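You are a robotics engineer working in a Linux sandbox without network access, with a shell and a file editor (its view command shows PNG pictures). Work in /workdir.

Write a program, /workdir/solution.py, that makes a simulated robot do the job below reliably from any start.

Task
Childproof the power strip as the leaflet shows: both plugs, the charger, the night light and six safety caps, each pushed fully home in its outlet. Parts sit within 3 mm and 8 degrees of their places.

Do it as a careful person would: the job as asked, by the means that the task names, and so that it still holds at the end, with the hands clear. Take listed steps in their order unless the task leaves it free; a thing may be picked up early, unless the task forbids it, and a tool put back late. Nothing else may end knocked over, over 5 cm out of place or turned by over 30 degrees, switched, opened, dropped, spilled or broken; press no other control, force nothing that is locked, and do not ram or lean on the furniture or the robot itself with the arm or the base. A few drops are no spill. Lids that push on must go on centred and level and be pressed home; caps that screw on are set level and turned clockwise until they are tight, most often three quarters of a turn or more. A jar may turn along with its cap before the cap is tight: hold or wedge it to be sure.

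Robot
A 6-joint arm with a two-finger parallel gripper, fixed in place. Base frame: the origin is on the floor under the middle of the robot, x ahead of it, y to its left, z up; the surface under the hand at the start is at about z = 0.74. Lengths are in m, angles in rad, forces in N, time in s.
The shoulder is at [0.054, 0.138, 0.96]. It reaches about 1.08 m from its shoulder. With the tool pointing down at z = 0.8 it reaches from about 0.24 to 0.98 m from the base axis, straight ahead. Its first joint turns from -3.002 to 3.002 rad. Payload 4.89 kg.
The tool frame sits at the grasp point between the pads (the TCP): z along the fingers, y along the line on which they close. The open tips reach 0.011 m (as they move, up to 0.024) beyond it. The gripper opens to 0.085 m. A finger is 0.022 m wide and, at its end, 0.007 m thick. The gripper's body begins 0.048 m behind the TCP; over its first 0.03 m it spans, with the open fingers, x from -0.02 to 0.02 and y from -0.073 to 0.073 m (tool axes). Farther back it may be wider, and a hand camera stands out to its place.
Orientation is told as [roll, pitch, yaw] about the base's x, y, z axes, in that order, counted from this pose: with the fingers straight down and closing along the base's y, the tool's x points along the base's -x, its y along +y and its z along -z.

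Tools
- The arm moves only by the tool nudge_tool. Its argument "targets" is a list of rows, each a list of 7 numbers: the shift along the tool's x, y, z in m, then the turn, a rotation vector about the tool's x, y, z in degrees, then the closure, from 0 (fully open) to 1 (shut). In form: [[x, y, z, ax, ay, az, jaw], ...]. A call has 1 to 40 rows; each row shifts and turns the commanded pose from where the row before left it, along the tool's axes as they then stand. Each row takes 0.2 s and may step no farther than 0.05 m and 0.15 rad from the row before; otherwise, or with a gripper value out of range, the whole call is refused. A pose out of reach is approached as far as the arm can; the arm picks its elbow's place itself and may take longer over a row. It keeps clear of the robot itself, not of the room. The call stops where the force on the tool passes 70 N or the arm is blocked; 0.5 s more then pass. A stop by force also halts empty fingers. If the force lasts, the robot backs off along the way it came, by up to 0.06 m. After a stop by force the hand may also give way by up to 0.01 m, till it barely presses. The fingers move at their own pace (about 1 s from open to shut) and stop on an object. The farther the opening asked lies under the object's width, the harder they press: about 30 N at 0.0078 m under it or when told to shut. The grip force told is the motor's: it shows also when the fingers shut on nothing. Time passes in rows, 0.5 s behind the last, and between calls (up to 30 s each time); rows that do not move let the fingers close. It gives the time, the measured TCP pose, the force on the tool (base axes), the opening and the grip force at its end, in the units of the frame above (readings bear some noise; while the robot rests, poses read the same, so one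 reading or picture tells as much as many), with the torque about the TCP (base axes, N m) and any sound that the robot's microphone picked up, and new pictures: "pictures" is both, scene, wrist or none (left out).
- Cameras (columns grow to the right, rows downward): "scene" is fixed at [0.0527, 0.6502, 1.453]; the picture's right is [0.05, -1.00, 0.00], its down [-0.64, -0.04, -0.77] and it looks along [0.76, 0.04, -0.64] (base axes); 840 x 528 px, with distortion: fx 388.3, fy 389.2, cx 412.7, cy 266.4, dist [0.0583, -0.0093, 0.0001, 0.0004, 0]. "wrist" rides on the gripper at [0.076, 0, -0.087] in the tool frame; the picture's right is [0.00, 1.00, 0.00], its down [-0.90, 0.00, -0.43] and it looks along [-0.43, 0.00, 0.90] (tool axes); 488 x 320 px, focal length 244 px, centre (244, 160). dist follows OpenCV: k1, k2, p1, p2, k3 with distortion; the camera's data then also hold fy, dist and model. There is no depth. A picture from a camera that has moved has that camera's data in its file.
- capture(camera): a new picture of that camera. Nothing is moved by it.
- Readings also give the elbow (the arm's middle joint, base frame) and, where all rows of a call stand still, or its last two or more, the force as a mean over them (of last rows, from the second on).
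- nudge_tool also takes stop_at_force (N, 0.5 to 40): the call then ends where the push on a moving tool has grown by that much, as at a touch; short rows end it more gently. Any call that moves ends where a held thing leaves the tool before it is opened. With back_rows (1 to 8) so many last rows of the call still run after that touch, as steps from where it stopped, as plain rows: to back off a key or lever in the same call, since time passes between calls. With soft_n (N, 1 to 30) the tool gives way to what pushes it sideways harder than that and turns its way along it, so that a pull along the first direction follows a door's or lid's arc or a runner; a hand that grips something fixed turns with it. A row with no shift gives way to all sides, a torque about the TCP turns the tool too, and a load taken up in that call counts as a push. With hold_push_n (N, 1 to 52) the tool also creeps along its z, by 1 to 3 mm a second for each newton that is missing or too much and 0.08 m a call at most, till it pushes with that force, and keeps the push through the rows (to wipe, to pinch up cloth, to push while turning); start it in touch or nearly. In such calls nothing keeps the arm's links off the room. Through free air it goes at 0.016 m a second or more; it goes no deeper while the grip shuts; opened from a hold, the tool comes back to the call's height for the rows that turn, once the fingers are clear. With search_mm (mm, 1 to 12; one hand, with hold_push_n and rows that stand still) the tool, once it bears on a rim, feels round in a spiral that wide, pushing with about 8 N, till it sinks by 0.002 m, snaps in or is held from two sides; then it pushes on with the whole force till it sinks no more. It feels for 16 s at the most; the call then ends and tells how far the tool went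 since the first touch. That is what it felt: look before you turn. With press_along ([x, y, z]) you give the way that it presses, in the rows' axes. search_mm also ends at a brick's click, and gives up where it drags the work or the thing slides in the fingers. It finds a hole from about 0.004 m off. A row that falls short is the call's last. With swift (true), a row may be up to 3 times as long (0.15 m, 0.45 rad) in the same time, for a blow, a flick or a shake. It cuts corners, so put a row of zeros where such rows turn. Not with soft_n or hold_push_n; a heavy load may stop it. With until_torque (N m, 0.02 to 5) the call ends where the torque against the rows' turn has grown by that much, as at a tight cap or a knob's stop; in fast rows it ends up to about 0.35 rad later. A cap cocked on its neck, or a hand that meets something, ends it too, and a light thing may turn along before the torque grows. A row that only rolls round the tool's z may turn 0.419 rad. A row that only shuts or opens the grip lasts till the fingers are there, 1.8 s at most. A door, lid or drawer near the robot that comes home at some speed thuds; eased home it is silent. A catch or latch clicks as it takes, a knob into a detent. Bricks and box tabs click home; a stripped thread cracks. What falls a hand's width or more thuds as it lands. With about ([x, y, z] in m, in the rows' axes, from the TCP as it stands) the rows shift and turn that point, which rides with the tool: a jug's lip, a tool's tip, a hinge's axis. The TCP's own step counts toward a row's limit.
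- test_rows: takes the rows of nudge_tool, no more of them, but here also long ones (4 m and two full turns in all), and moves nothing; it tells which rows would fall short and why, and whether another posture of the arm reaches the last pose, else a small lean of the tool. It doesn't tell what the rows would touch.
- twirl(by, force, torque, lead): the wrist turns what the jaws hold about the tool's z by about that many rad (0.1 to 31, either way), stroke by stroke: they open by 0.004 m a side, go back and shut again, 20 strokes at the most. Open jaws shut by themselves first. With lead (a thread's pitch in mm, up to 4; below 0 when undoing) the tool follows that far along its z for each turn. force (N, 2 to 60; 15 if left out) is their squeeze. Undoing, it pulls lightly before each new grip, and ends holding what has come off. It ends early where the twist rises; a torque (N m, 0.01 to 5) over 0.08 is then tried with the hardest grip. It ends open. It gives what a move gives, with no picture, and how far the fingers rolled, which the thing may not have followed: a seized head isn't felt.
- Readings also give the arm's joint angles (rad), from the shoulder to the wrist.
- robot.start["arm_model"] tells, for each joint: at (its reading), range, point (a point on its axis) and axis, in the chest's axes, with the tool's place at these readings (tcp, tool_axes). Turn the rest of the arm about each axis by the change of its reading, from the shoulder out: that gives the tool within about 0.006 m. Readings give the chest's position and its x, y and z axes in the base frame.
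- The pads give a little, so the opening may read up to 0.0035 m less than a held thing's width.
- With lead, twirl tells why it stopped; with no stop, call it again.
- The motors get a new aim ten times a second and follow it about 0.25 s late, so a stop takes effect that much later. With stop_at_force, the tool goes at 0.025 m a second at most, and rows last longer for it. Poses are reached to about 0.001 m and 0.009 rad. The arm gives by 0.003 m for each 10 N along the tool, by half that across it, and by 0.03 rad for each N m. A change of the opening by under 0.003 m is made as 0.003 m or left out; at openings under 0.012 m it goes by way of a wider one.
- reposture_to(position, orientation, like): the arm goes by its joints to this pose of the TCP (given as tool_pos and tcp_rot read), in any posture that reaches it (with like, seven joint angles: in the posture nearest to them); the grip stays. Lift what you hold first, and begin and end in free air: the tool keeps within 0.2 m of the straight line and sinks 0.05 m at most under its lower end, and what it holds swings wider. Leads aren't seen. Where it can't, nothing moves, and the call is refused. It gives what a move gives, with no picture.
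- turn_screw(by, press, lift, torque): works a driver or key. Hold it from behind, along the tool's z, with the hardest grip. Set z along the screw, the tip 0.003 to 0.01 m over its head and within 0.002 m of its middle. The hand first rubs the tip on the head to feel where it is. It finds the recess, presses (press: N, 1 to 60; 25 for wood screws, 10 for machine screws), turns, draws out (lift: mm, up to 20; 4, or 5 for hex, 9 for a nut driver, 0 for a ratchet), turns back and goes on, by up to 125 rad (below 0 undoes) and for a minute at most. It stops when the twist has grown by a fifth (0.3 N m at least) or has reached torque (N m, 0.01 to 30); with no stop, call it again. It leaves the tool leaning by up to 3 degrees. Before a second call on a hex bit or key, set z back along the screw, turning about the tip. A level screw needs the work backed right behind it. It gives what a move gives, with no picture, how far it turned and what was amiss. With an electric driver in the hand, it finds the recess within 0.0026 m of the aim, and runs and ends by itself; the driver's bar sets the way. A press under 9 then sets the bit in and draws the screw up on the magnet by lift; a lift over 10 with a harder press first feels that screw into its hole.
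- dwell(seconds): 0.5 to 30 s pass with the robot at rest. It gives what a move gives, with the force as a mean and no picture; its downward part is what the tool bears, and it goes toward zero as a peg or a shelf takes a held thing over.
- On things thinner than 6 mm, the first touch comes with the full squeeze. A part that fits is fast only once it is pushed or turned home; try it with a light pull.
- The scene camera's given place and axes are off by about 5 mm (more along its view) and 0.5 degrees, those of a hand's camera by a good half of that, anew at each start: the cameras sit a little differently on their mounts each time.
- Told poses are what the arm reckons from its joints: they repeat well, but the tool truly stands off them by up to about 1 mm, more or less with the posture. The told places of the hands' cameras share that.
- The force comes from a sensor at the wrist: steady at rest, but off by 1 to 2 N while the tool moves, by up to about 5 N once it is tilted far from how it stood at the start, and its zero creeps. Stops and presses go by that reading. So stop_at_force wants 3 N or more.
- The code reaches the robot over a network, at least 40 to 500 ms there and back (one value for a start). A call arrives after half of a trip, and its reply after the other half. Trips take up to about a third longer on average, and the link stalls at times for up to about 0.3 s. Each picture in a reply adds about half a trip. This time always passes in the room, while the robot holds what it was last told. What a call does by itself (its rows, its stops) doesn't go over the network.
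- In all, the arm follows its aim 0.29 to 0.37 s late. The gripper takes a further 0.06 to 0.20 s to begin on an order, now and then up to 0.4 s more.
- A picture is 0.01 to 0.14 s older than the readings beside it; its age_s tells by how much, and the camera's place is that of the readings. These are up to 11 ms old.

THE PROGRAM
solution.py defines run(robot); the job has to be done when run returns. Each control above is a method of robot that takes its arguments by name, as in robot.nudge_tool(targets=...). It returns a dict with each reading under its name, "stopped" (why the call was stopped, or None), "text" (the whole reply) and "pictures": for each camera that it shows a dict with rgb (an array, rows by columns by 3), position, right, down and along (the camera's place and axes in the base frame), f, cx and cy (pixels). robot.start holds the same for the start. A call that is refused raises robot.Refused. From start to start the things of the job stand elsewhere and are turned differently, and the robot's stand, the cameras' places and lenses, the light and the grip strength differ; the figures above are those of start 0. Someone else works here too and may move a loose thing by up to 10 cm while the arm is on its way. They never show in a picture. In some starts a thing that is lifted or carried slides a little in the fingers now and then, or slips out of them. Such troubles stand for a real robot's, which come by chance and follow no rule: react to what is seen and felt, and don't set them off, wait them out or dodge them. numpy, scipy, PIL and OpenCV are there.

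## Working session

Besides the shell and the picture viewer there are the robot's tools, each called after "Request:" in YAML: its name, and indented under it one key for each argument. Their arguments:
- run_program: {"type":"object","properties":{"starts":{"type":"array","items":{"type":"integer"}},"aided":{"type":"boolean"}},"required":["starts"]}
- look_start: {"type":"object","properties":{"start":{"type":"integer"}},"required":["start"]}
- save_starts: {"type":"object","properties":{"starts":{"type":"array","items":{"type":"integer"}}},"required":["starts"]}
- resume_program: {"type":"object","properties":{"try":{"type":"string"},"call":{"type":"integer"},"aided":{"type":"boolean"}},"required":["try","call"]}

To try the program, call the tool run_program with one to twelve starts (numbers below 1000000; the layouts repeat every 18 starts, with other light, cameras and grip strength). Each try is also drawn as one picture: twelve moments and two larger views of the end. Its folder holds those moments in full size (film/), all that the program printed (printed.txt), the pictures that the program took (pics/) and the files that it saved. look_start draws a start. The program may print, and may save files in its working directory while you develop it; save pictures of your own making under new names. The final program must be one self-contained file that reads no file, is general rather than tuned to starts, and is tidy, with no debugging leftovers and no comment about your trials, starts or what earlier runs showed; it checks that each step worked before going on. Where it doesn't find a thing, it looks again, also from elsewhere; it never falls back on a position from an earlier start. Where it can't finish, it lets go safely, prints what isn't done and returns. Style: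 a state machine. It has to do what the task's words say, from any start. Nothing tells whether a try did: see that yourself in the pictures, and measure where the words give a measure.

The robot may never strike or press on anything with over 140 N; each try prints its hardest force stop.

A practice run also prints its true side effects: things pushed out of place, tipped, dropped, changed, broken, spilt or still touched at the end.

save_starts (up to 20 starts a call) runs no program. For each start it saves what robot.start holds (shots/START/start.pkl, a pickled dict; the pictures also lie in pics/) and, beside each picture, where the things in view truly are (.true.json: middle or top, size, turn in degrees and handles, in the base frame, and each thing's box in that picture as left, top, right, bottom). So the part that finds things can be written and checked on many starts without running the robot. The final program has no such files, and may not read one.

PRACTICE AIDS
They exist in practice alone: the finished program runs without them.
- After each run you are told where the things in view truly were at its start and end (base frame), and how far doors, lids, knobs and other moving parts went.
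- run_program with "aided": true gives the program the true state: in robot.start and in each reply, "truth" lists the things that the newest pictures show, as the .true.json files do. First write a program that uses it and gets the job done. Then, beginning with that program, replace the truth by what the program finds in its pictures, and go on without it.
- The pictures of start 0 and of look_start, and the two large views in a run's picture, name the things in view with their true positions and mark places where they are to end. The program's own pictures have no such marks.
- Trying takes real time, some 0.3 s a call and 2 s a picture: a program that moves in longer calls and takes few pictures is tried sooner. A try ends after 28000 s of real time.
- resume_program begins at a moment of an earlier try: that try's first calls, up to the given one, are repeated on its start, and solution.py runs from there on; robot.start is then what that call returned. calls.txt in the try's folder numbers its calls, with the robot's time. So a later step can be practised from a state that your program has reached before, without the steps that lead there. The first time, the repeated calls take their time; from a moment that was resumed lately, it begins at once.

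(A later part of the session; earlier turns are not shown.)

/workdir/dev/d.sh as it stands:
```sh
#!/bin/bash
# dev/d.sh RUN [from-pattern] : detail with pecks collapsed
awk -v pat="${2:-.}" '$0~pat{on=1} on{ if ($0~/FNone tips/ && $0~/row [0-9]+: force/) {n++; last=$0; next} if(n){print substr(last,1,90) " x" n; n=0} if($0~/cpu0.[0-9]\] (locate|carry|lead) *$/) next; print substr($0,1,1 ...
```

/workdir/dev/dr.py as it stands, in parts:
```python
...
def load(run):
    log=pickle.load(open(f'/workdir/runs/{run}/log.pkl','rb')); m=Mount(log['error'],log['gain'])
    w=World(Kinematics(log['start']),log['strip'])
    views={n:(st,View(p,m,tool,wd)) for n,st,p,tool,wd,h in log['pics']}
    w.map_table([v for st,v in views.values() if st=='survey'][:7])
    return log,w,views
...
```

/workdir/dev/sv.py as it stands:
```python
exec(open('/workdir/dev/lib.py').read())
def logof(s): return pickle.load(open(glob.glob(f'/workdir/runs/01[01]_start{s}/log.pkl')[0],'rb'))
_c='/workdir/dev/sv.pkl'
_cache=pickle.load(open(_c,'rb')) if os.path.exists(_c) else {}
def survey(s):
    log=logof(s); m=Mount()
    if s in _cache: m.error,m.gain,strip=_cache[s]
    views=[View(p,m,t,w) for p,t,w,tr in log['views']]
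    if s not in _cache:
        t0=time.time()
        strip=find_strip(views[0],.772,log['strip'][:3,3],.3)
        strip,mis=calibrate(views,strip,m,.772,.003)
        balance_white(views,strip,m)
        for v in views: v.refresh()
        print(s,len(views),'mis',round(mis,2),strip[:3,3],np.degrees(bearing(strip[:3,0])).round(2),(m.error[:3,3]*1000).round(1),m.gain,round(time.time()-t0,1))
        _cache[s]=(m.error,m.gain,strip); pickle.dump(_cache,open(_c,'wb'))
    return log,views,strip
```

```bash
cd /workdir; sed -n 150,180p runs/036_start199/detail.txt | cut -c1-240; ls runs/036_start199; grep -l "stops so far" runs/03[456]_*/detail.txt
```

```text
     #272 F42 fing [ 1.2 -0.1  4. ] f[-5.5, -7.6, 41.3] w0.0  
     #273 F5 fing [ 1.  -0.3  4.2] f[1.1, -2.8, 5.7] w0.0  
     #274 F50 fing [ 1.2 -0.6  0.2] f[1.1, 0.6, -0.2] w0.0 snap stopped in row 5: the force on the tool passed its limit at 70 N (the readings are from af
     #275 F5 fing [ 1.3 -0.5  0.1] f[0.2, -0.5, 5.7] w0.0  
[543s #261-276 cpu0.2] press 
[543s #276-276 cpu0.0] choose ('back', 4) ('pink plug', array([0.952, 0.236, 0.751]), 0.89) loose 2
   #281 recognise pink plug n2 share 0.86 at [0.937 0.243 0.75 ] tilt 90.0 err [0.9 0.4 0.8] yaw 0.9 truetilt 90
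[554s #276-281 cpu0.8] locate 
[554s #281-281 cpu8.4] plan final False rough False o40 sq True w26 m0.98 tilt 10>10 to [0.879 0.158 0.749]
     #284 refine pick share 0.90 tips moved 0.7 turn 0.6
[574s #281-287 cpu0.1] pick w25.8 F27.0
     #289 FNone tips [265.9 -72.7 -22.2] f[0.9, 0.1, 0.1] w25.8  stopped in row 11: force; the commanded po
     #290 F1.5 tips [265.9 -72.7 -22.2] f[0.9, 0.2, 1.9] w25.8  
[587s #287-292 cpu0.0] put_down 
   #297 recognise pink plug n2 share 0.92 at [0.875 0.165 0.75 ] tilt 90.1 err [-0.  0.  1.] yaw -0.6 truetilt 90
[594s #292-297 cpu0.7] locate 
[594s #297-297 cpu2.2] plan final True rough False o40 sq True w26 m0.75 tilt 5>85 to [0.731 0.386 0.772]
     #300 refine pick share 0.77 tips moved 0.8 turn 0.0
[610s #297-304 cpu0.1] pick w25.8 F27.2
[613s #304-305 cpu0.0] lead 
     #307 FNone tips [ 0.6  2.6 15.9] f[7.4, 7.1, 1.5] w25.8  
     #311 righted share 0.76 lean 22.6 tip [ 0.2  4.2 16.2] tilt pred 2.9 fit 4.6 (4.6) true 6 err [-0.8  1.3 -0.1]
[624s #305-311 cpu0.3] right 
     #313 cord in the way False
[628s #311-314 cpu0.1] carry 
     #318 F9 tips [-0.4 -0.4 -9.9] f[1.7, 0.9, 0.3] w25.8  stopped in row 3: it sank and bears again, or is held from two sides; e i
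        mean force: [-0.01, -0.23, 3.87] | the tool went since the first touch: [0.0001, -0.0003, -0.0055] | stops so far: 1, the hardest at 70 N
     #319 F22 tips [ -0.6  -0.5 -15.1] f[-4.5, -0.5, 20.4] w25.8 snap 
     #320 F2 tips [ -0.7  -0.5 -15.1] f[1.0, 0.6, 2.4] w25.8  
[642s #314-322 cpu0.0] insert 
[642s #322-322 cpu0.0] choose ('back', 0) ('teal plug', array([0.515, 0.647, 0.751]), 0.86) loose 1
calls.txt
detail.txt
film
film.png
log.pkl
pics
printed.txt
solution.py
runs/036_start199/detail.txt
```

```bash
cd /workdir; sed -n 128,153p runs/036_start199/detail.txt | cut -c1-240; echo; for r in runs/03[3456]_*; do n=$(grep -c "F42 " $r/detail.txt 2>/dev/null); m=$(grep -c "F50 " $r/detail.txt 2>/dev/null); [ "$n" != "0" ] && echo $r $n $m; done
```

```text
     #235 F15 fing [0.8 1.2 0.2] f[0.6, 1.8, 15.5] w0.0  
     #236 F24 fing [0.9 1.3 0.1] f[-2.6, 1.9, 23.6] w0.0  
     #237 F33 fing [ 0.7  1.3 -0.1] f[-2.5, 0.4, 31.2] w0.0  
     #238 F5 fing [0.7 1.1 0.1] f[1.1, 3.0, 3.8] w0.0  
[472s #228-239 cpu0.1] press 
[472s #239-239 cpu0.0] choose ('front', 1) ('charger', array([0.82 , 0.195, 0.756]), 0.94) loose 3
   #244 recognise charger n2 share 0.81 at [0.825 0.212 0.754] tilt 90.3 err [0.5 0.6 0.2] yaw -0.4 truetilt 90
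[481s #239-244 cpu0.9] locate 
[481s #244-244 cpu0.3] plan final True rough False o48 sq True w34 m0.97 tilt 55>35 to [0.571 0.464 0.772]
     #247 refine pick share 0.83 tips moved 1.3 turn 0.3
[493s #244-251 cpu0.1] pick w34.0 F27.8
[503s #251-253 cpu0.1] carry 
     #257 F9 tips [-0.5  0.7 -5.3] f[0.6, 0.1, 0.4] w34.0  stopped in row 3: it sank and bears again, or is held from two sides; e i
        mean force: [1.74, 3.7, 4.89] | the tool went since the first touch: [0.0005, 0.0019, -0.007]
     #258 F22 tips [-0.4  0.8 -6.7] f[-3.0, -4.6, 21.8] w34.0  
     #259 F2 tips [-0.5  0.8 -6.7] f[-0.8, -3.7, 1.5] w34.0  
[517s #253-261 cpu0.0] insert 
     #267 FNone fing [ 0.6 -0.4  5.5] f[1.5, 0.8, 0.0] w0.0  stopped in row 5: force; 
     #268 F15 fing [ 1.  -0.3  5.3] f[-1.3, -1.2, 13.7] w0.0  
     #269 F24 fing [ 1.2 -0.2  4.9] f[-3.0, -3.0, 23.5] w0.0  
     #270 F33 fing [ 1.3 -0.3  4.5] f[-2.9, -4.2, 33.0] w0.0  
     #271 F5 fing [ 1.  -0.3  4.7] f[1.1, -2.6, 5.6] w0.0  
     #272 F42 fing [ 1.2 -0.1  4. ] f[-5.5, -7.6, 41.3] w0.0  
     #273 F5 fing [ 1.  -0.3  4.2] f[1.1, -2.8, 5.7] w0.0  
     #274 F50 fing [ 1.2 -0.6  0.2] f[1.1, 0.6, -0.2] w0.0 snap stopped in row 5: the force on the tool passed its limit at 70 N (the readings are from af
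     #275 F5 fing [ 1.3 -0.5  0.1] f[0.2, -0.5, 5.7] w0.0  

runs/034_start119 1 1
runs/034_start120 1 0
runs/034_start68 1 0
runs/035_start181 1 1
runs/035_start183 1 0
runs/035_start191 2 1
runs/036_start199 2 2
runs/036_start205 1 0
```

```bash
cd /workdir; cat dev/plugstat.py; for r in runs/03[3456]_*; do grep -h "plan final True" $r/detail.txt | grep -E " w(26|18) " | awk -v r=$r '{print r, $0}' | grep -v ">8[0-9]\|>9[0-9]\|>7[0-9]" ; done | grep -E "0\.572 0\.544|o40|o32" | cut -c1-170 | head -60
```

```text
import glob,re,sys,numpy as np
rows=[]
for f in sorted(sum([glob.glob(f'/workdir/runs/{p}_start*/detail.txt') for p in sys.argv[1:]],[])):
    L=open(f).read().split('\n'); last=None
    for i,l in enumerate(L):
        if 'choose (' in l: kind=re.search(r"\('(\w+ plug)",l); kind=kind and kind.group(1); last=None
        m=re.search(r'righted share ([\d.]+) lean ([\d.]+).*fit ([\d.]+) \((-?[\d.]+)\) true (\d+) err \[(.*)\]',l)
        if m: last=(float(m[1]),float(m[2]),float(m[4]),int(m[5]),[float(x) for x in m[6].split()])
        m=re.search(r'F9 tips \[(.*?)\]',l)
        if m and last:
            tips=[float(x) for x in m[1].split()]
            w=re.search(r'first touch: \[(.*)\]',L[i+1]); w=np.array([float(x) for x in w[1].split(',')])*1000 if w else np.full(3,np.nan)
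            snap='snap' in L[i+2] or 'snap' in l
            print(f.split('/')[3].ljust(13),kind,'sh %.2f lean %4.1f fit %4.1f true %2d'%last[:4],'err',last[4],'tips',tips,'went u %.1f v %.1f z %.1f'%((w[0]-w[1])*.707,(w[0]+w[1])*.707,w[2]),'snap' if snap else 'NO')
            rows.append((last[2],last[3],*last[4],*tips,(w[0]+w[1])*.707,snap)); last=None
R=np.array(rows); print(len(R),np.nanmean(R,0).round(2),np.nanstd(R,0).round(2))
runs/034_start119 [646s #321-321 cpu0.7] plan final True rough False o40 sq True w26 m1.04 tilt 4>0 to [0.766 0.35  0.772]
runs/034_start138 [634s #309-309 cpu0.2] plan final True rough False o40 sq True w26 m0.10 tilt 45>45 to [0.607 0.58  0.772]
runs/034_start57 [653s #316-316 cpu0.3] plan final True rough False o40 sq True w26 m0.13 tilt 50>40 to [0.749 0.508 0.772]
runs/035_start181 [756s #328-328 cpu0.2] plan final True rough False o40 sq True w26 m0.13 tilt 50>40 to [0.572 0.544 0.772]
runs/035_start181 [855s #368-368 cpu0.7] plan final True rough False o32 sq True w18 m1.06 tilt 14>0 to [0.572 0.544 0.772]
runs/035_start181 [961s #416-416 cpu0.7] plan final True rough False o32 sq True w18 m1.06 tilt 4>5 to [0.572 0.544 0.772]
runs/035_start182 [668s #341-341 cpu0.3] plan final True rough False o40 sq True w26 m0.13 tilt 50>40 to [0.677 0.579 0.772]
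runs/035_start183 [632s #323-323 cpu0.3] plan final True rough False o40 sq True w26 m0.13 tilt 50>40 to [0.749 0.509 0.772]
runs/035_start190 [674s #320-320 cpu0.2] plan final True rough False o40 sq True w26 m0.13 tilt 50>40 to [0.643 0.472 0.771]
runs/035_start191 [684s #356-356 cpu0.9] plan final True rough False o32 sq True w18 m1.06 tilt 1>0 to [0.608 0.508 0.772]
runs/036_start193 [655s #316-316 cpu0.2] plan final True rough False o40 sq True w26 m0.60 tilt 50>40 to [0.713 0.544 0.772]
runs/036_start196 [728s #334-334 cpu0.2] plan final True rough False o40 sq True w26 m0.13 tilt 50>40 to [0.608 0.579 0.772]
runs/036_start197 [598s #308-308 cpu0.2] plan final True rough False o40 sq True w26 m0.13 tilt 50>40 to [0.642 0.403 0.771]
runs/036_start199 [692s #343-343 cpu0.2] plan final True rough False o40 sq True w26 m0.13 tilt 50>40 to [0.572 0.544 0.772]
runs/036_start199 [783s #390-390 cpu0.7] plan final True rough False o32 sq True w18 m1.06 tilt 5>0 to [0.572 0.544 0.772]
runs/036_start200 [728s #341-341 cpu0.3] plan final True rough False o40 sq True w26 m0.13 tilt 50>40 to [0.678 0.579 0.772]
```

```bash
cd /workdir; for r in 034_start138 034_start57 035_start181 035_start182 035_start183 035_start190 036_start193 036_start196 036_start197 036_start200; do echo == $r; grep -A14 -E "plan final True rough False o40 sq True w26 m0.(1|6). tilt (50|45)" runs/$r/detail.txt | grep -E "F9|first touch|F22|F33|FNone|proud|slots" | cut -c1-140 | head -6; done; python3 dev/plugstat.py 034 035 036 | tail -70 | cut -c1-200 | grep -E "NO|^[0-9]+ \["
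```

```text
== 034_start138
     #321 F9 tips [ 0.3 -0.3 -9.3] f[-0.4, -1.0, 0.2] w26.0  stopped in row 3: it sank and bears again, or is held from two sides; e i
        mean force: [-1.36, -3.07, 4.72] | the tool went since the first touch: [-0.0003, -0.0002, -0.0059]
     #322 F22 tips [  0.6  -0.2 -14.9] f[-2.0, -3.0, 19.4] w26.0 snap 
== 034_start57
     #329 F9 tips [ -1.2   0.6 -10.5] f[2.0, 0.2, 1.3] w26.0  stopped in row 3: it sank and bears again, or is held from two sides; e i
        mean force: [1.18, -0.28, 6.18] | the tool went since the first touch: [-0.0016, 0.0006, -0.0107]
     #330 F22 tips [ -0.9   0.8 -16.4] f[-0.6, -0.2, 18.5] w26.0 snap 
== 035_start181
     #341 F9 tips [-1.1 -4.7 -5.5] f[2.5, -4.4, 5.7] w26.0  
        mean force: [0.48, -1.24, 4.75] | the tool went since the first touch: [-0.0056, -0.0023, -0.0059]
     #342 F22 tips [-1.  -4.3 -5.7] f[0.3, -8.2, 20.9] w26.0  
     #350 FNone fing [ 0.8  0.9 12.8] f[0.5, 1.4, -0.1] w17.0  stopped in row 3: force; 
     #351 FNone fing [ 0.7  0.2 17.3] f[-0.5, 0.2, 0.1] w12.4  stopped in row 1: the held thing left the tool; e is now the measured one
press: the teal plug stands 12.8 mm proud
== 035_start182
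     #354 F9 tips [ -0.5  -0.2 -10.2] f[1.8, -0.7, 1.0] w26.0  stopped in row 3: it sank and bears again, or is held from two sides; e i
        mean force: [0.21, -1.33, 5.01] | the tool went since the first touch: [-0.0007, -0.0005, -0.0053]
     #355 F22 tips [ -0.5   0.1 -15.4] f[-1.5, -2.2, 17.7] w26.0 snap 
== 035_start183
     #335 F9 tips [ -0.5  -0.6 -10.5] f[1.7, 0.9, 1.6] w26.0  stopped in row 3: it sank and bears again, or is held from two sides; e i
        mean force: [-0.69, 0.07, 5.02] | the tool went since the first touch: [-0.0007, -0.0008, -0.0062]
     #336 F22 tips [  0.1  -0.3 -15.9] f[-0.7, -0.8, 17.3] w26.0 snap 
== 035_start190
     #333 F9 tips [ -0.6  -0.5 -11.4] f[-4.1, 0.5, -1.4] w26.0  stopped in row 3: it sank and bears again, or is held from two sides; e i
        mean force: [-2.94, 0.96, 4.78] | the tool went since the first touch: [-0.0005, -0.0025, -0.0062]
     #334 F22 tips [ -0.6   0.2 -12.6] f[-7.4, -0.4, 20.6] w26.0  
     #341 FNone fing [-0.3  0.1  2.4] f[-0.8, 0.7, 0.6] w12.8  stopped in row 7: force; 
     #344 F33 fing [-0.3  0.7 -0.1] f[-8.1, -4.2, 33.5] w13.2  
== 036_start193
     #330 F9 tips [ 0.2 -0.5 -9.9] f[1.1, -1.4, 1.4] w26.0  stopped in row 3: it sank and bears again, or is held from two sides; e i
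        mean force: [0.03, -2.67, 4.54] | the tool went since the first touch: [-0.0006, -0.0006, -0.0059]
     #331 F22 tips [  0.2  -0.2 -15.2] f[-2.7, -2.7, 19.2] w26.0 snap 
== 036_start196
     #348 F9 tips [ -0.8  -0.6 -10.4] f[-1.0, 1.0, 0.8] w26.0  stopped in row 3: it sank and bears again, or is held from two sides; e i
        mean force: [-2.13, 0.39, 5.38] | the tool went since the first touch: [-0.001, -0.0007, -0.01]
     #349 F22 tips [ -0.9   0.  -16.1] f[-3.1, -0.4, 19.3] w26.0 snap 
== 036_start197
     #321 F9 tips [ -0.1  -0.  -11.5] f[-0.8, 0.5, 0.6] w26.1  stopped in row 3: it sank and bears again, or is held from two sides; e i
        mean force: [-0.57, -0.77, 7.25] | the tool went since the first touch: [-0.0002, -0.0021, -0.0065]
     #322 F22 tips [ -0.3   0.1 -11.8] f[-4.9, -0.1, 21.2] w26.1  
     #328 FNone fing [-0.1  0.3  4.8] f[0.2, 0.1, 1.2] w12.9  stopped in row 6: force; 
     #331 F33 fing [ 0.2  0.9 -0.1] f[-7.1, -2.4, 33.4] w13.7  
== 036_start200
     #353 F9 tips [-0.1  0.8 -9.8] f[-1.8, 0.9, 3.5] w25.9  stopped in row 3: it sank and bears again, or is held from two sides; e i
        mean force: [-2.97, 0.5, 6.43] | the tool went since the first touch: [-0.0002, -0.0006, -0.0052]
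     #354 F22 tips [ -0.1   0.7 -15.1] f[-3.0, -0.8, 16.3] w25.9 snap 
034_start101  teal plug sh 0.82 lean 24.6 fit  6.7 true  5 err [-0.7, 1.3, -1.1] tips [-0.3, 1.0, -11.6] went u 0.7 v -0.8 z -5.9 NO
034_start116  teal plug sh 0.82 lean 22.2 fit  4.3 true  2 err [-0.0, 1.6, -2.5] tips [-0.4, 1.9, -12.0] went u 0.4 v 0.1 z -5.5 NO
034_start119  pink plug sh 0.70 lean 14.3 fit -3.8 true  4 err [0.1, 1.4, -0.8] tips [-0.1, 4.4, -7.5] went u -0.6 v 2.8 z -6.2 NO
034_start120  pink plug sh 0.70 lean 19.8 fit  2.0 true  6 err [0.3, 1.0, 0.4] tips [0.2, 2.6, -10.7] went u -0.6 v 1.8 z -10.3 NO
034_start138  pink plug sh 0.44 lean 19.0 fit  1.2 true  5 err [0.7, 1.0, -0.7] tips [1.2, 1.9, -10.6] went u 0.0 v 0.1 z -5.8 NO
034_start68   pink plug sh 0.69 lean 19.5 fit  1.6 true  6 err [0.4, 0.1, -0.4] tips [-0.2, 2.3, -8.3] went u -1.0 v 1.7 z -8.2 NO
034_start68   teal plug sh 0.85 lean 18.9 fit  0.8 true  6 err [0.5, -0.1, 0.2] tips [-0.5, 2.9, -9.2] went u -0.5 v 1.8 z -9.1 NO
035_start183  pink plug sh 0.58 lean 21.0 fit  3.1 true  7 err [0.1, 1.5, -0.3] tips [-0.3, 0.9, -9.0] went u -0.1 v -0.1 z -4.9 NO
035_start186  pink plug sh 0.71 lean 21.3 fit  3.3 true  2 err [0.7, 0.4, 0.2] tips [-0.0, -1.9, -8.1] went u 0.8 v -3.3 z -10.3 NO
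035_start191  pink plug sh 0.83 lean 18.0 fit  0.2 true  6 err [0.7, 0.7, -1.1] tips [-0.8, 1.6, -8.7] went u -0.5 v 0.1 z -8.7 NO
035_start191  teal plug sh 0.77 lean 17.8 fit -0.1 true  6 err [0.0, 1.1, 0.0] tips [-1.0, 2.0, -7.1] went u -0.4 v 0.6 z -8.2 NO
036_start192  pink plug sh 0.55 lean 25.0 fit  7.2 true  7 err [-0.5, -0.2, 0.3] tips [0.1, -1.6, -8.3] went u 0.1 v -2.7 z -9.8 NO
036_start192  teal plug sh 0.76 lean 11.0 fit -7.1 true  8 err [-0.1, 0.1, -0.1] tips [-0.2, 5.1, -3.4] went u 1.3 v 2.6 z -4.8 NO
036_start194  teal plug sh 0.86 lean 20.3 fit  2.1 true  1 err [-0.7, 1.5, -0.4] tips [-0.2, -0.6, -9.6] went u 0.4 v -0.8 z -5.8 NO
036_start197  pink plug sh 0.67 lean 23.9 fit  5.9 true  4 err [-0.1, 1.0, -1.9] tips [-0.4, -0.6, -10.4] went u -0.3 v -0.3 z -6.0 NO
036_start203  teal plug sh 0.84 lean 20.7 fit  2.7 true  3 err [-0.3, 0.5, -1.1] tips [0.1, -0.3, -11.1] went u 0.8 v -1.5 z -5.9 NO
036_start205  teal plug sh 0.80 lean 18.9 fit  0.8 true  5 err [-0.0, 1.3, -0.9] tips [-0.2, 3.0, -9.6] went u 0.3 v 1.7 z -9.8 NO
63 [  2.15   3.35  -0.05   0.95  -0.64  -0.17   0.76 -10.33  -0.08   0.73] [2.69 2.47 0.54 0.81 0.71 0.31 1.5  1.47 1.25 0.44]
```

```bash
cd /workdir; cat runs/036_start192/printed.txt | tail; dev/d.sh 036_start192 "choose .'back', 0" | cut -c1-220 | head -70
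```

```text
#349 insert: the teal plug's blades don't find the slots
#423 All ten outlets are filled as the leaflet shows.
SETBACKS 1 stagings 1 snaps 10
[634s #325-325 cpu0.0] choose ('back', 0) ('teal plug', array([0.523, 0.729, 0.751]), 0.87) loose 1
   #330 recognise teal plug n2 share 0.88 at [0.538 0.721 0.749] tilt 90.0 err [ 0.2 -0.3  0.2] yaw -0.6 truetilt 90
[643s #330-330 cpu2.4] plan final True rough False o40 sq True w26 m0.89 tilt 0>90 to [0.607 0.579 0.772]
     #333 refine pick share 0.86 tips moved 0.4 turn 0.5
[656s #330-336 cpu0.1] pick w26.1 F44.1
     #338 FNone tips [ 1.1  3.9 21.2] f[13.0, 12.9, 3.4] w26.1  
     #342 righted share 0.76 lean 11.0 tip [-0.3  1.4 14.1] tilt pred 11.3 fit 7.1 (-7.1) true 8 err [-0.1  0.1 -0.1]
[670s #336-342 cpu0.3] right 
     #344 cord in the way False
     #349 F9 tips [-0.2  5.1 -3.4] f[0.6, 1.5, 1.6] w26.1  stopped in row 3: it sank and bears again, or is held from two sides; e i
        mean force: [0.68, 0.66, 7.87] | the tool went since the first touch: [0.0028, 0.0009, -0.0048]
[692s #345-349 cpu0.0] insert 
insert: the teal plug's blades don't find the slots
     #352 FNone tips [-164.1   47.   -31.2] f[0.7, 0.8, 1.0] w26.1  stopped in row 11: for x1
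     #353 F1.5 tips [-164.    47.   -31.2] f[0.4, 0.5, 2.9] w26.1  
[708s #349-355 cpu0.0] recover 
[737s #355-372 cpu1.9] look_round 
[737s #372-372 cpu0.0] choose ('back', 0) ('teal plug', array([0.524, 0.745, 0.751]), 0.89) loose 1
   #376 recognise teal plug n2 share 0.77 at [0.537 0.734 0.749] tilt 90.0 err [-0.2 -0.3  0.4] yaw -1.6 truetilt 90
[744s #376-376 cpu2.4] plan final True rough False o40 sq True w26 m0.89 tilt 0>90 to [0.607 0.579 0.772]
[758s #376-382 cpu0.0] pick w26.1 F43.7
     #384 FNone tips [-0.1  2.9 20.1] f[12.8, 12.6, 3.7] w26.1  
     #388 righted share 0.84 lean 26.0 tip [-0.4  3.8 15. ] tilt pred 1.5 fit 8.0 (8.0) true 7 err [-0.3  0.8 -0.3]
[772s #382-388 cpu0.3] right 
     #390 cord in the way False
     #394 F9 tips [ -0.3   0.1 -10. ] f[0.3, 0.8, 1.7] w26.1  stopped in row 3: it sank and bears again, or is held from two sides; e i
        mean force: [-0.8, 0.11, 5.85] | the tool went since the first touch: [-0.0002, -0.0001, -0.0054]
     #395 F22 tips [ -0.5   0.5 -15.6] f[-2.4, -1.0, 18.8] w26.1 snap 
     #396 F2 tips [ -0.5   0.5 -15.6] f[0.6, 1.1, 1.7] w26.1  
[789s #391-398 cpu0.0] insert 
[789s #398-398 cpu0.0] choose None None loose 0
[789s #398-398 cpu0.0] inspect 
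     #403 FNone fing [ 0.3 -0.1  0.3] f[0.7, 0.6, 1.6] w0.0  stopped in row 7: force; 
     #404 F15 fing [ 0.3 -0.1  0.1] f[-2.2, -1.2, 14.3] w0.0  
     #405 F24 fing [ 0.4 -0.1  0. ] f[-4.3, -2.7, 23.6] w0.0  
     #406 F33 fing [ 0.4  0.1 -0.2] f[-6.0, -3.9, 32.3] w0.0  
     #407 F5 fing [0.4 0.1 0.2] f[-0.3, 0.3, 4.8] w0.0  
[806s #398-408 cpu0.2] press 
[806s #408-408 cpu0.0] choose None None loose 0
[806s #408-408 cpu0.0] inspect 
     #412 FNone fing [-0.5  0.2  0.2] f[0.6, 0.5, 0.9] w0.0  stopped in row 7: force; 
     #413 F15 fing [-0.4  0.3 -0. ] f[-3.2, -2.2, 15.3] w0.0  
     #414 F24 fing [-0.4  0.6 -0.2] f[-5.9, -4.8, 25.3] w0.0  
     #415 F33 fing [-0.4  0.7 -0.2] f[-5.2, -5.1, 31.2] w0.0  
     #416 F5 fing [-0.4  0.8  0.1] f[2.3, 1.1, 4.5] w0.0  
[821s #408-417 cpu0.2] press 
[821s #417-417 cpu0.0] choose None None loose 0
[827s #417-422 cpu0.5] inspect 
[830s #422-423 cpu0.0] park 
All ten outlets are filled as the leaflet shows.
```

View /workdir/runs/036_start199/film.png

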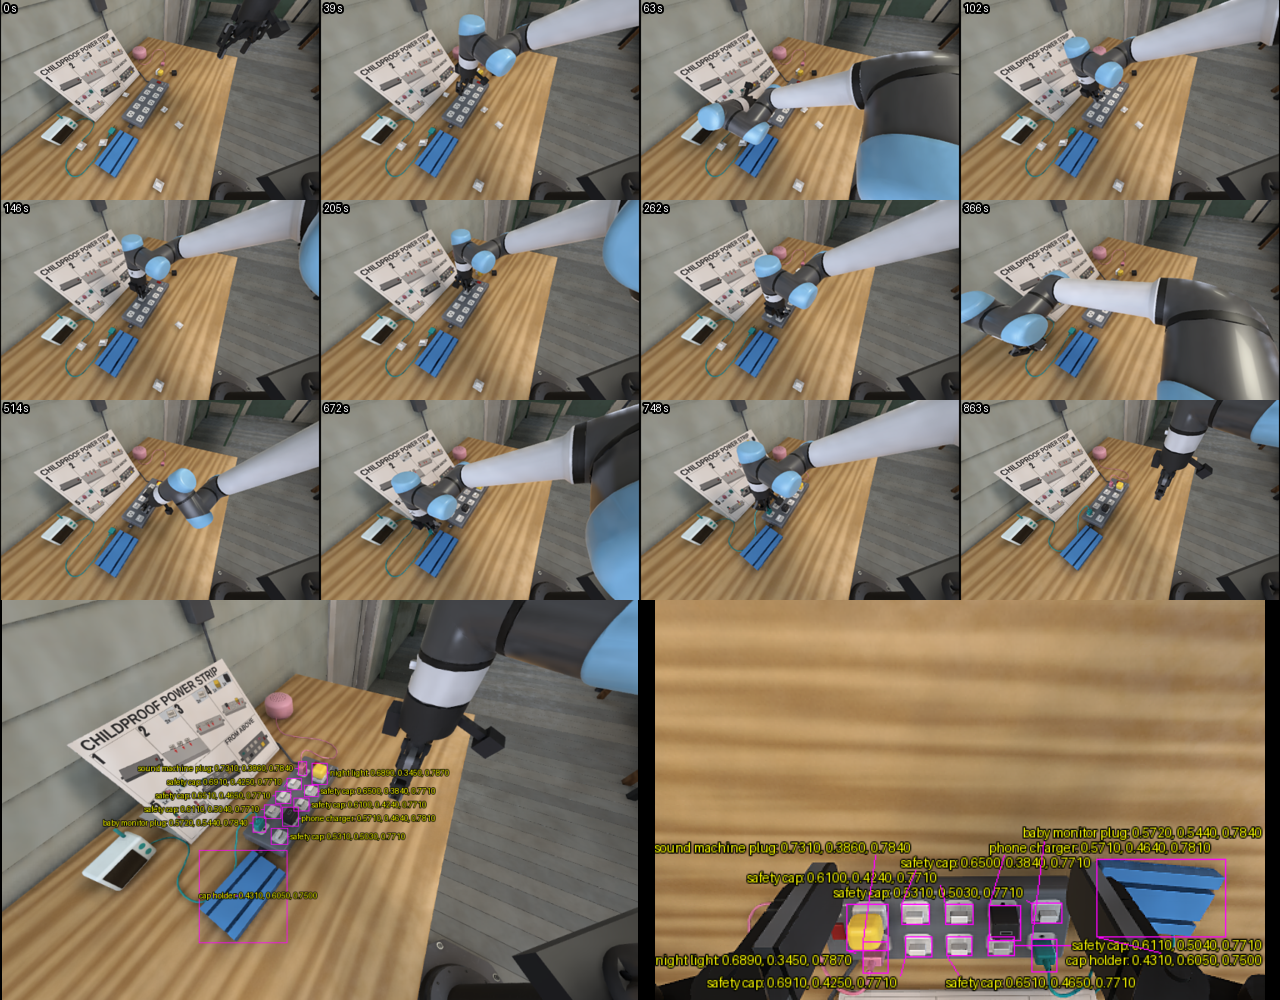

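```bash
cd /workdir; ls shots | tr '\n' ' '; python3 - <<'E'
import json,glob
for s in (1,109,127,145,163):
    for f in glob.glob(f'shots/{s}/pics/*scene*.true.json'):
        d=json.load(open(f)); d=d if isinstance(d,list) else d.get('things',d)
        for t in d:
            if 'holder' in t['name'] or 'monitor' in t['name']: print(s,t)
E
python3 - <<'E'
import pickle,glob
for r in sorted(glob.glob('/workdir/runs/03[3456]_*')):
    try: L=pickle.load(open(r+'/log.pkl','rb'))
    except Exception as e: print(r,e); continue
    seq=[]
    for n,x in sorted(L['extra'].items()):
        for t in x['truth'] or []:
            if 'holder' in t['name']:
                v=(tuple(round(c,3) for c in t['centre'][:2]),t.get('yaw'))
                if not seq or seq[-1][1]!=v: seq.append((n,v))
    if len(seq)>1: print(r[-12:],seq)
E
```

```text
0 1 10 100 101 102 103 104 105 106 107 108 109 11 110 111 112 113 114 115 116 117 118 119 12 120 121 122 123 124 125 126 127 128 129 13 130 131 132 133 134 135 136 137 138 139 14 140 141 142 143 144 145 146 147 148 149 15 150 151 152 153 154 155 156 157 158 159 16 160 161 162 163 164 165 166 167 168 169 17 170 171 172 173 174 175 176 177 18 2 20 25 3 39 4 5 57 6 68 7 8 9 1 {'name': 'baby monitor plug', 'centre': [0.519, 0.644, 0.749], 'size': [0.026, 0.018, 0.056], 'yaw': -129.0, 'tilt': 90, 'foot_top_z': [0.74, 0.758], 'box': [269, 274, 291, 299]}
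109 {'name': 'baby monitor plug', 'centre': [0.519, 0.644, 0.749], 'size': [0.026, 0.018, 0.056], 'yaw': -129.0, 'tilt': 90, 'foot_top_z': [0.74, 0.758], 'box': [273, 364, 293, 387]}
127 {'name': 'baby monitor plug', 'centre': [0.519, 0.644, 0.749], 'size': [0.026, 0.018, 0.056], 'yaw': -129.0, 'tilt': 90, 'foot_top_z': [0.74, 0.758], 'box': [399, 310, 422, 326]}
145 {'name': 'baby monitor plug', 'centre': [0.519, 0.644, 0.749], 'size': [0.026, 0.018, 0.056], 'yaw': -129.0, 'tilt': 90, 'foot_top_z': [0.74, 0.758], 'box': [364, 307, 387, 325]}
163 {'name': 'baby monitor plug', 'centre': [0.519, 0.644, 0.749], 'size': [0.026, 0.018, 0.056], 'yaw': -129.0, 'tilt': 90, 'foot_top_z': [0.74, 0.758], 'box': [516, 372, 535, 382]}
163 {'name': 'cap holder', 'centre': [0.414, 0.626, 0.75], 'size': [0.16, 0.104, 0.02], 'yaw': -45.0, 'tilt': 0, 'foot_top_z': [0.74, 0.76], 'box': [462, 364, 526, 402]}
035_start181 [(2, ((0.414, 0.626), -45.0)), (326, ((0.41, 0.548), -27.0))]
036_start199 [(2, ((0.413, 0.626), -45.0)), (341, ((0.432, 0.605), -52.0)), (430, ((0.431, 0.605), -52.0))]
```

```bash
cd /workdir; ls runs/036_start199/film runs/035_start181/film; dev/d.sh 035_start181 "choose .'back', 0" | cut -c1-200 | head -24; cat dev/v.py; cat dev/plantest.py; python3 dev/v.py 036_start199 324,326,330,340,342,346 1 3
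```

```text
runs/035_start181/film:
00_0s.png
01_45s.png
02_90s.png
03_130s.png
04_191s.png
05_269s.png
06_334s.png
07_462s.png
08_644s.png
09_806s.png
10_945s.png
11_1059s.png

runs/036_start199/film:
00_0s.png
01_39s.png
02_63s.png
03_102s.png
04_146s.png
05_205s.png
06_262s.png
07_366s.png
08_514s.png
09_672s.png
10_748s.png
11_863s.png
[702s #308-308 cpu0.0] choose ('back', 0) ('teal plug', array([0.516, 0.647, 0.751]), 0.86) loose 1
   #313 recognise teal plug n2 share 0.88 at [0.529 0.636 0.75 ] tilt 90.0 err [ 0.6 -0.   0.6] yaw -0.9 truetilt 90
[712s #308-313 cpu1.1] locate 
[712s #313-313 cpu11.1] plan final False rough False o41 sq False w26 m0.00 tilt 10>10 to [0.448 0.395 0.749]
     #316 refine pick share 0.84 tips moved 0.4 turn 1.4
[734s #313-318 cpu0.1] pick w26.0 F25.7
     #320 FNone tips [  25.1 -206.9  -22.4] f[-1.1, 0.7, 0.7] w26.0  stopped in row 11: fo x1
     #321 F1.5 tips [  25.8 -207.5  -22.7] f[-0.9, 1.2, 0.6] w26.0  
[748s #318-323 cpu0.1] put_down 
   #328 recognise teal plug n2 share 0.79 at [0.453 0.405 0.751] tilt 90.0 err [-0.5  0.4  0.3] yaw -0.7 truetilt 80
[756s #323-328 cpu1.1] locate 
[756s #328-328 cpu0.2] plan final True rough False o40 sq True w26 m0.13 tilt 50>40 to [0.572 0.544 0.772]
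     #331 refine pick share 0.87 tips moved 0.8 turn 0.8
[766s #328-333 cpu0.1] pick w26.0 F25.7
     #337 cord in the way False
     #341 F9 tips [-1.1 -4.7 -5.5] f[2.5, -4.4, 5.7] w26.0  
        mean force: [0.48, -1.24, 4.75] | the tool went since the first touch: [-0.0056, -0.0023, -0.0059]
     #342 F22 tips [-1.  -4.3 -5.7] f[0.3, -8.2, 20.9] w26.0  
     #343 F2 tips [-1.  -4.3 -5.7] f[4.5, -4.0, 1.7] w26.4  
[810s #338-345 cpu0.0] insert 
     #350 FNone fing [ 0.8  0.9 12.8] f[0.5, 1.4, -0.1] w17.0  stopped in row 3: force; 
     #351 FNone fing [ 0.7  0.2 17.3] f[-0.5, 0.2, 0.1] w12.4  stopped in row 1: the held thing left the tool; e is now the measured one
[824s #345-353 cpu0.0] press 
press: the teal plug stands 12.8 mm proud
import sys,pickle,glob,cv2,numpy as np
run=sys.argv[1]; ns=list(map(int,sys.argv[2].split(','))); sc=float(sys.argv[3]) if len(sys.argv)>3 else 1
log=pickle.load(open(glob.glob(f'/workdir/runs/{run}/log.pkl')[0],'rb'))
print([(n,st) for n,st,*_ in log['pics'] if min(ns)-30<n<max(ns)+30])
ims=[]
for n,st,p,*_ in log['pics']:
    if n in ns:
        im=cv2.resize(np.asarray(p['rgb'])[...,::-1].copy(),None,fx=sc,fy=sc,interpolation=cv2.INTER_CUBIC); cv2.putText(im,f'{n} {st}',(4,14),0,.5,(0,255,255),1); ims.append(im)
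cols=int(sys.argv[4]) if len(sys.argv)>4 else 2
while len(ims)%cols: ims.append(ims[0]*0)
cv2.imwrite('/tmp/a.png',np.vstack([np.hstack(ims[i:i+cols]) for i in range(0,len(ims),cols)]))
exec(open('/workdir/dev/sv.py').read())
NAME={'safety cap':'cap','phone charger':'charger','night light':'night light','baby monitor plug':'teal plug','sound machine plug':'pink plug'}
def true_pose(t):
    k=NAME[t['name']]
    if k=='cap':
        if t['tilt']>5: return None
        return pose(turn(Z*t['yaw']*DEG),[*t['centre'][:2],.756])
    R=turn(Z*t['yaw']*DEG)@turn(X*np.pi/2); c=corners_of(k); mid=(c.max(0)+c.min(0))/2
    if k.endswith('plug'): mid=np.array([0,0,.012])
    return pose(R,np.array(t['centre'])-R@mid)
def desc(w,T,g):
    t=T@g.tool; return f"tilt{np.degrees(np.arccos(-t[2,2])):.0f}"
if __name__=='__main__':
  for s in map(int,sys.argv[1:]):
    log,views,strip=survey(s); strip=strip.copy(); strip[2,3]=.772
    w=World(Kinematics(log['start']),strip); w.map_table(views); w.spot_parts(views)
    tr={}
    for p,t,wd,trr in log['views']:
        for x in trr or []:
            if x['name'] in NAME: tr[tuple(x['centre'])]=x
    out=[]
    for outlet,kind in LEAFLET:
        part=min([p for p in w.loose if p.kind==kind],key=lambda p:np.linalg.norm(p.place-w.seat(outlet)[:3,3])-p.share)
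        t=min([x for x in tr.values() if NAME[x['name']]==kind],key=lambda x:np.linalg.norm(part.place-x['centre']))
        part.pose=true_pose(t); T0=part.pose; t0=time.time(); txt=kind[:2]
        if part.pose is None: txt+=' odd'
        else:
          for k in range(4):
            PL=Planner(w,part,outlet,views[0].tool); pl=PL.choose()
            if pl is None: txt+=' NONE'; break
            txt+=f" [{'' if pl.grip.square else 'SKEW '}w{pl.grip.width*1000:.0f} m{pl.grip.merit:.1f} {desc(w,part.pose,pl.grip)[4:]}>{desc(w,pl.goal,pl.grip)[4:]}"+('' if pl.final else f" mv{np.linalg.norm(pl.goal[:3,3]-part.pose[:3,3]):.2f}")+']'
            if pl.final: break
            part.pose=pl.goal; part.place=pl.goal[:3,3]
            if corded(kind): txt+=f"(bend {np.degrees(wrap(bearing(pl.goal[:3,2])-bearing(PL.device-part.place))):.0f} d{np.linalg.norm(PL.device-part.place):.2f} uv{apply(inverse(w.strip),part.place)[:2].round(2)} bl{np.degrees(bearing(-pl.goal[:3,2]))+45:.0f})"
        ('plug' in kind or 'mv' in txt or 'NONE' in txt) and out.append(txt+(f' {time.time()-t0:.0f}s' if time.time()-t0>2 else ''))
        w.loose.remove(part); w.home[outlet]=kind
    print(s,' '.join(out),flush=True)
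[(295, 'locate'), (297, 'locate'), (300, 'pick'), (311, 'right'), (313, 'carry'), (325, 'locate'), (327, 'locate'), (330, 'pick'), (341, 'locate'), (343, 'locate'), (346, 'pick'), (353, 'carry')]
```

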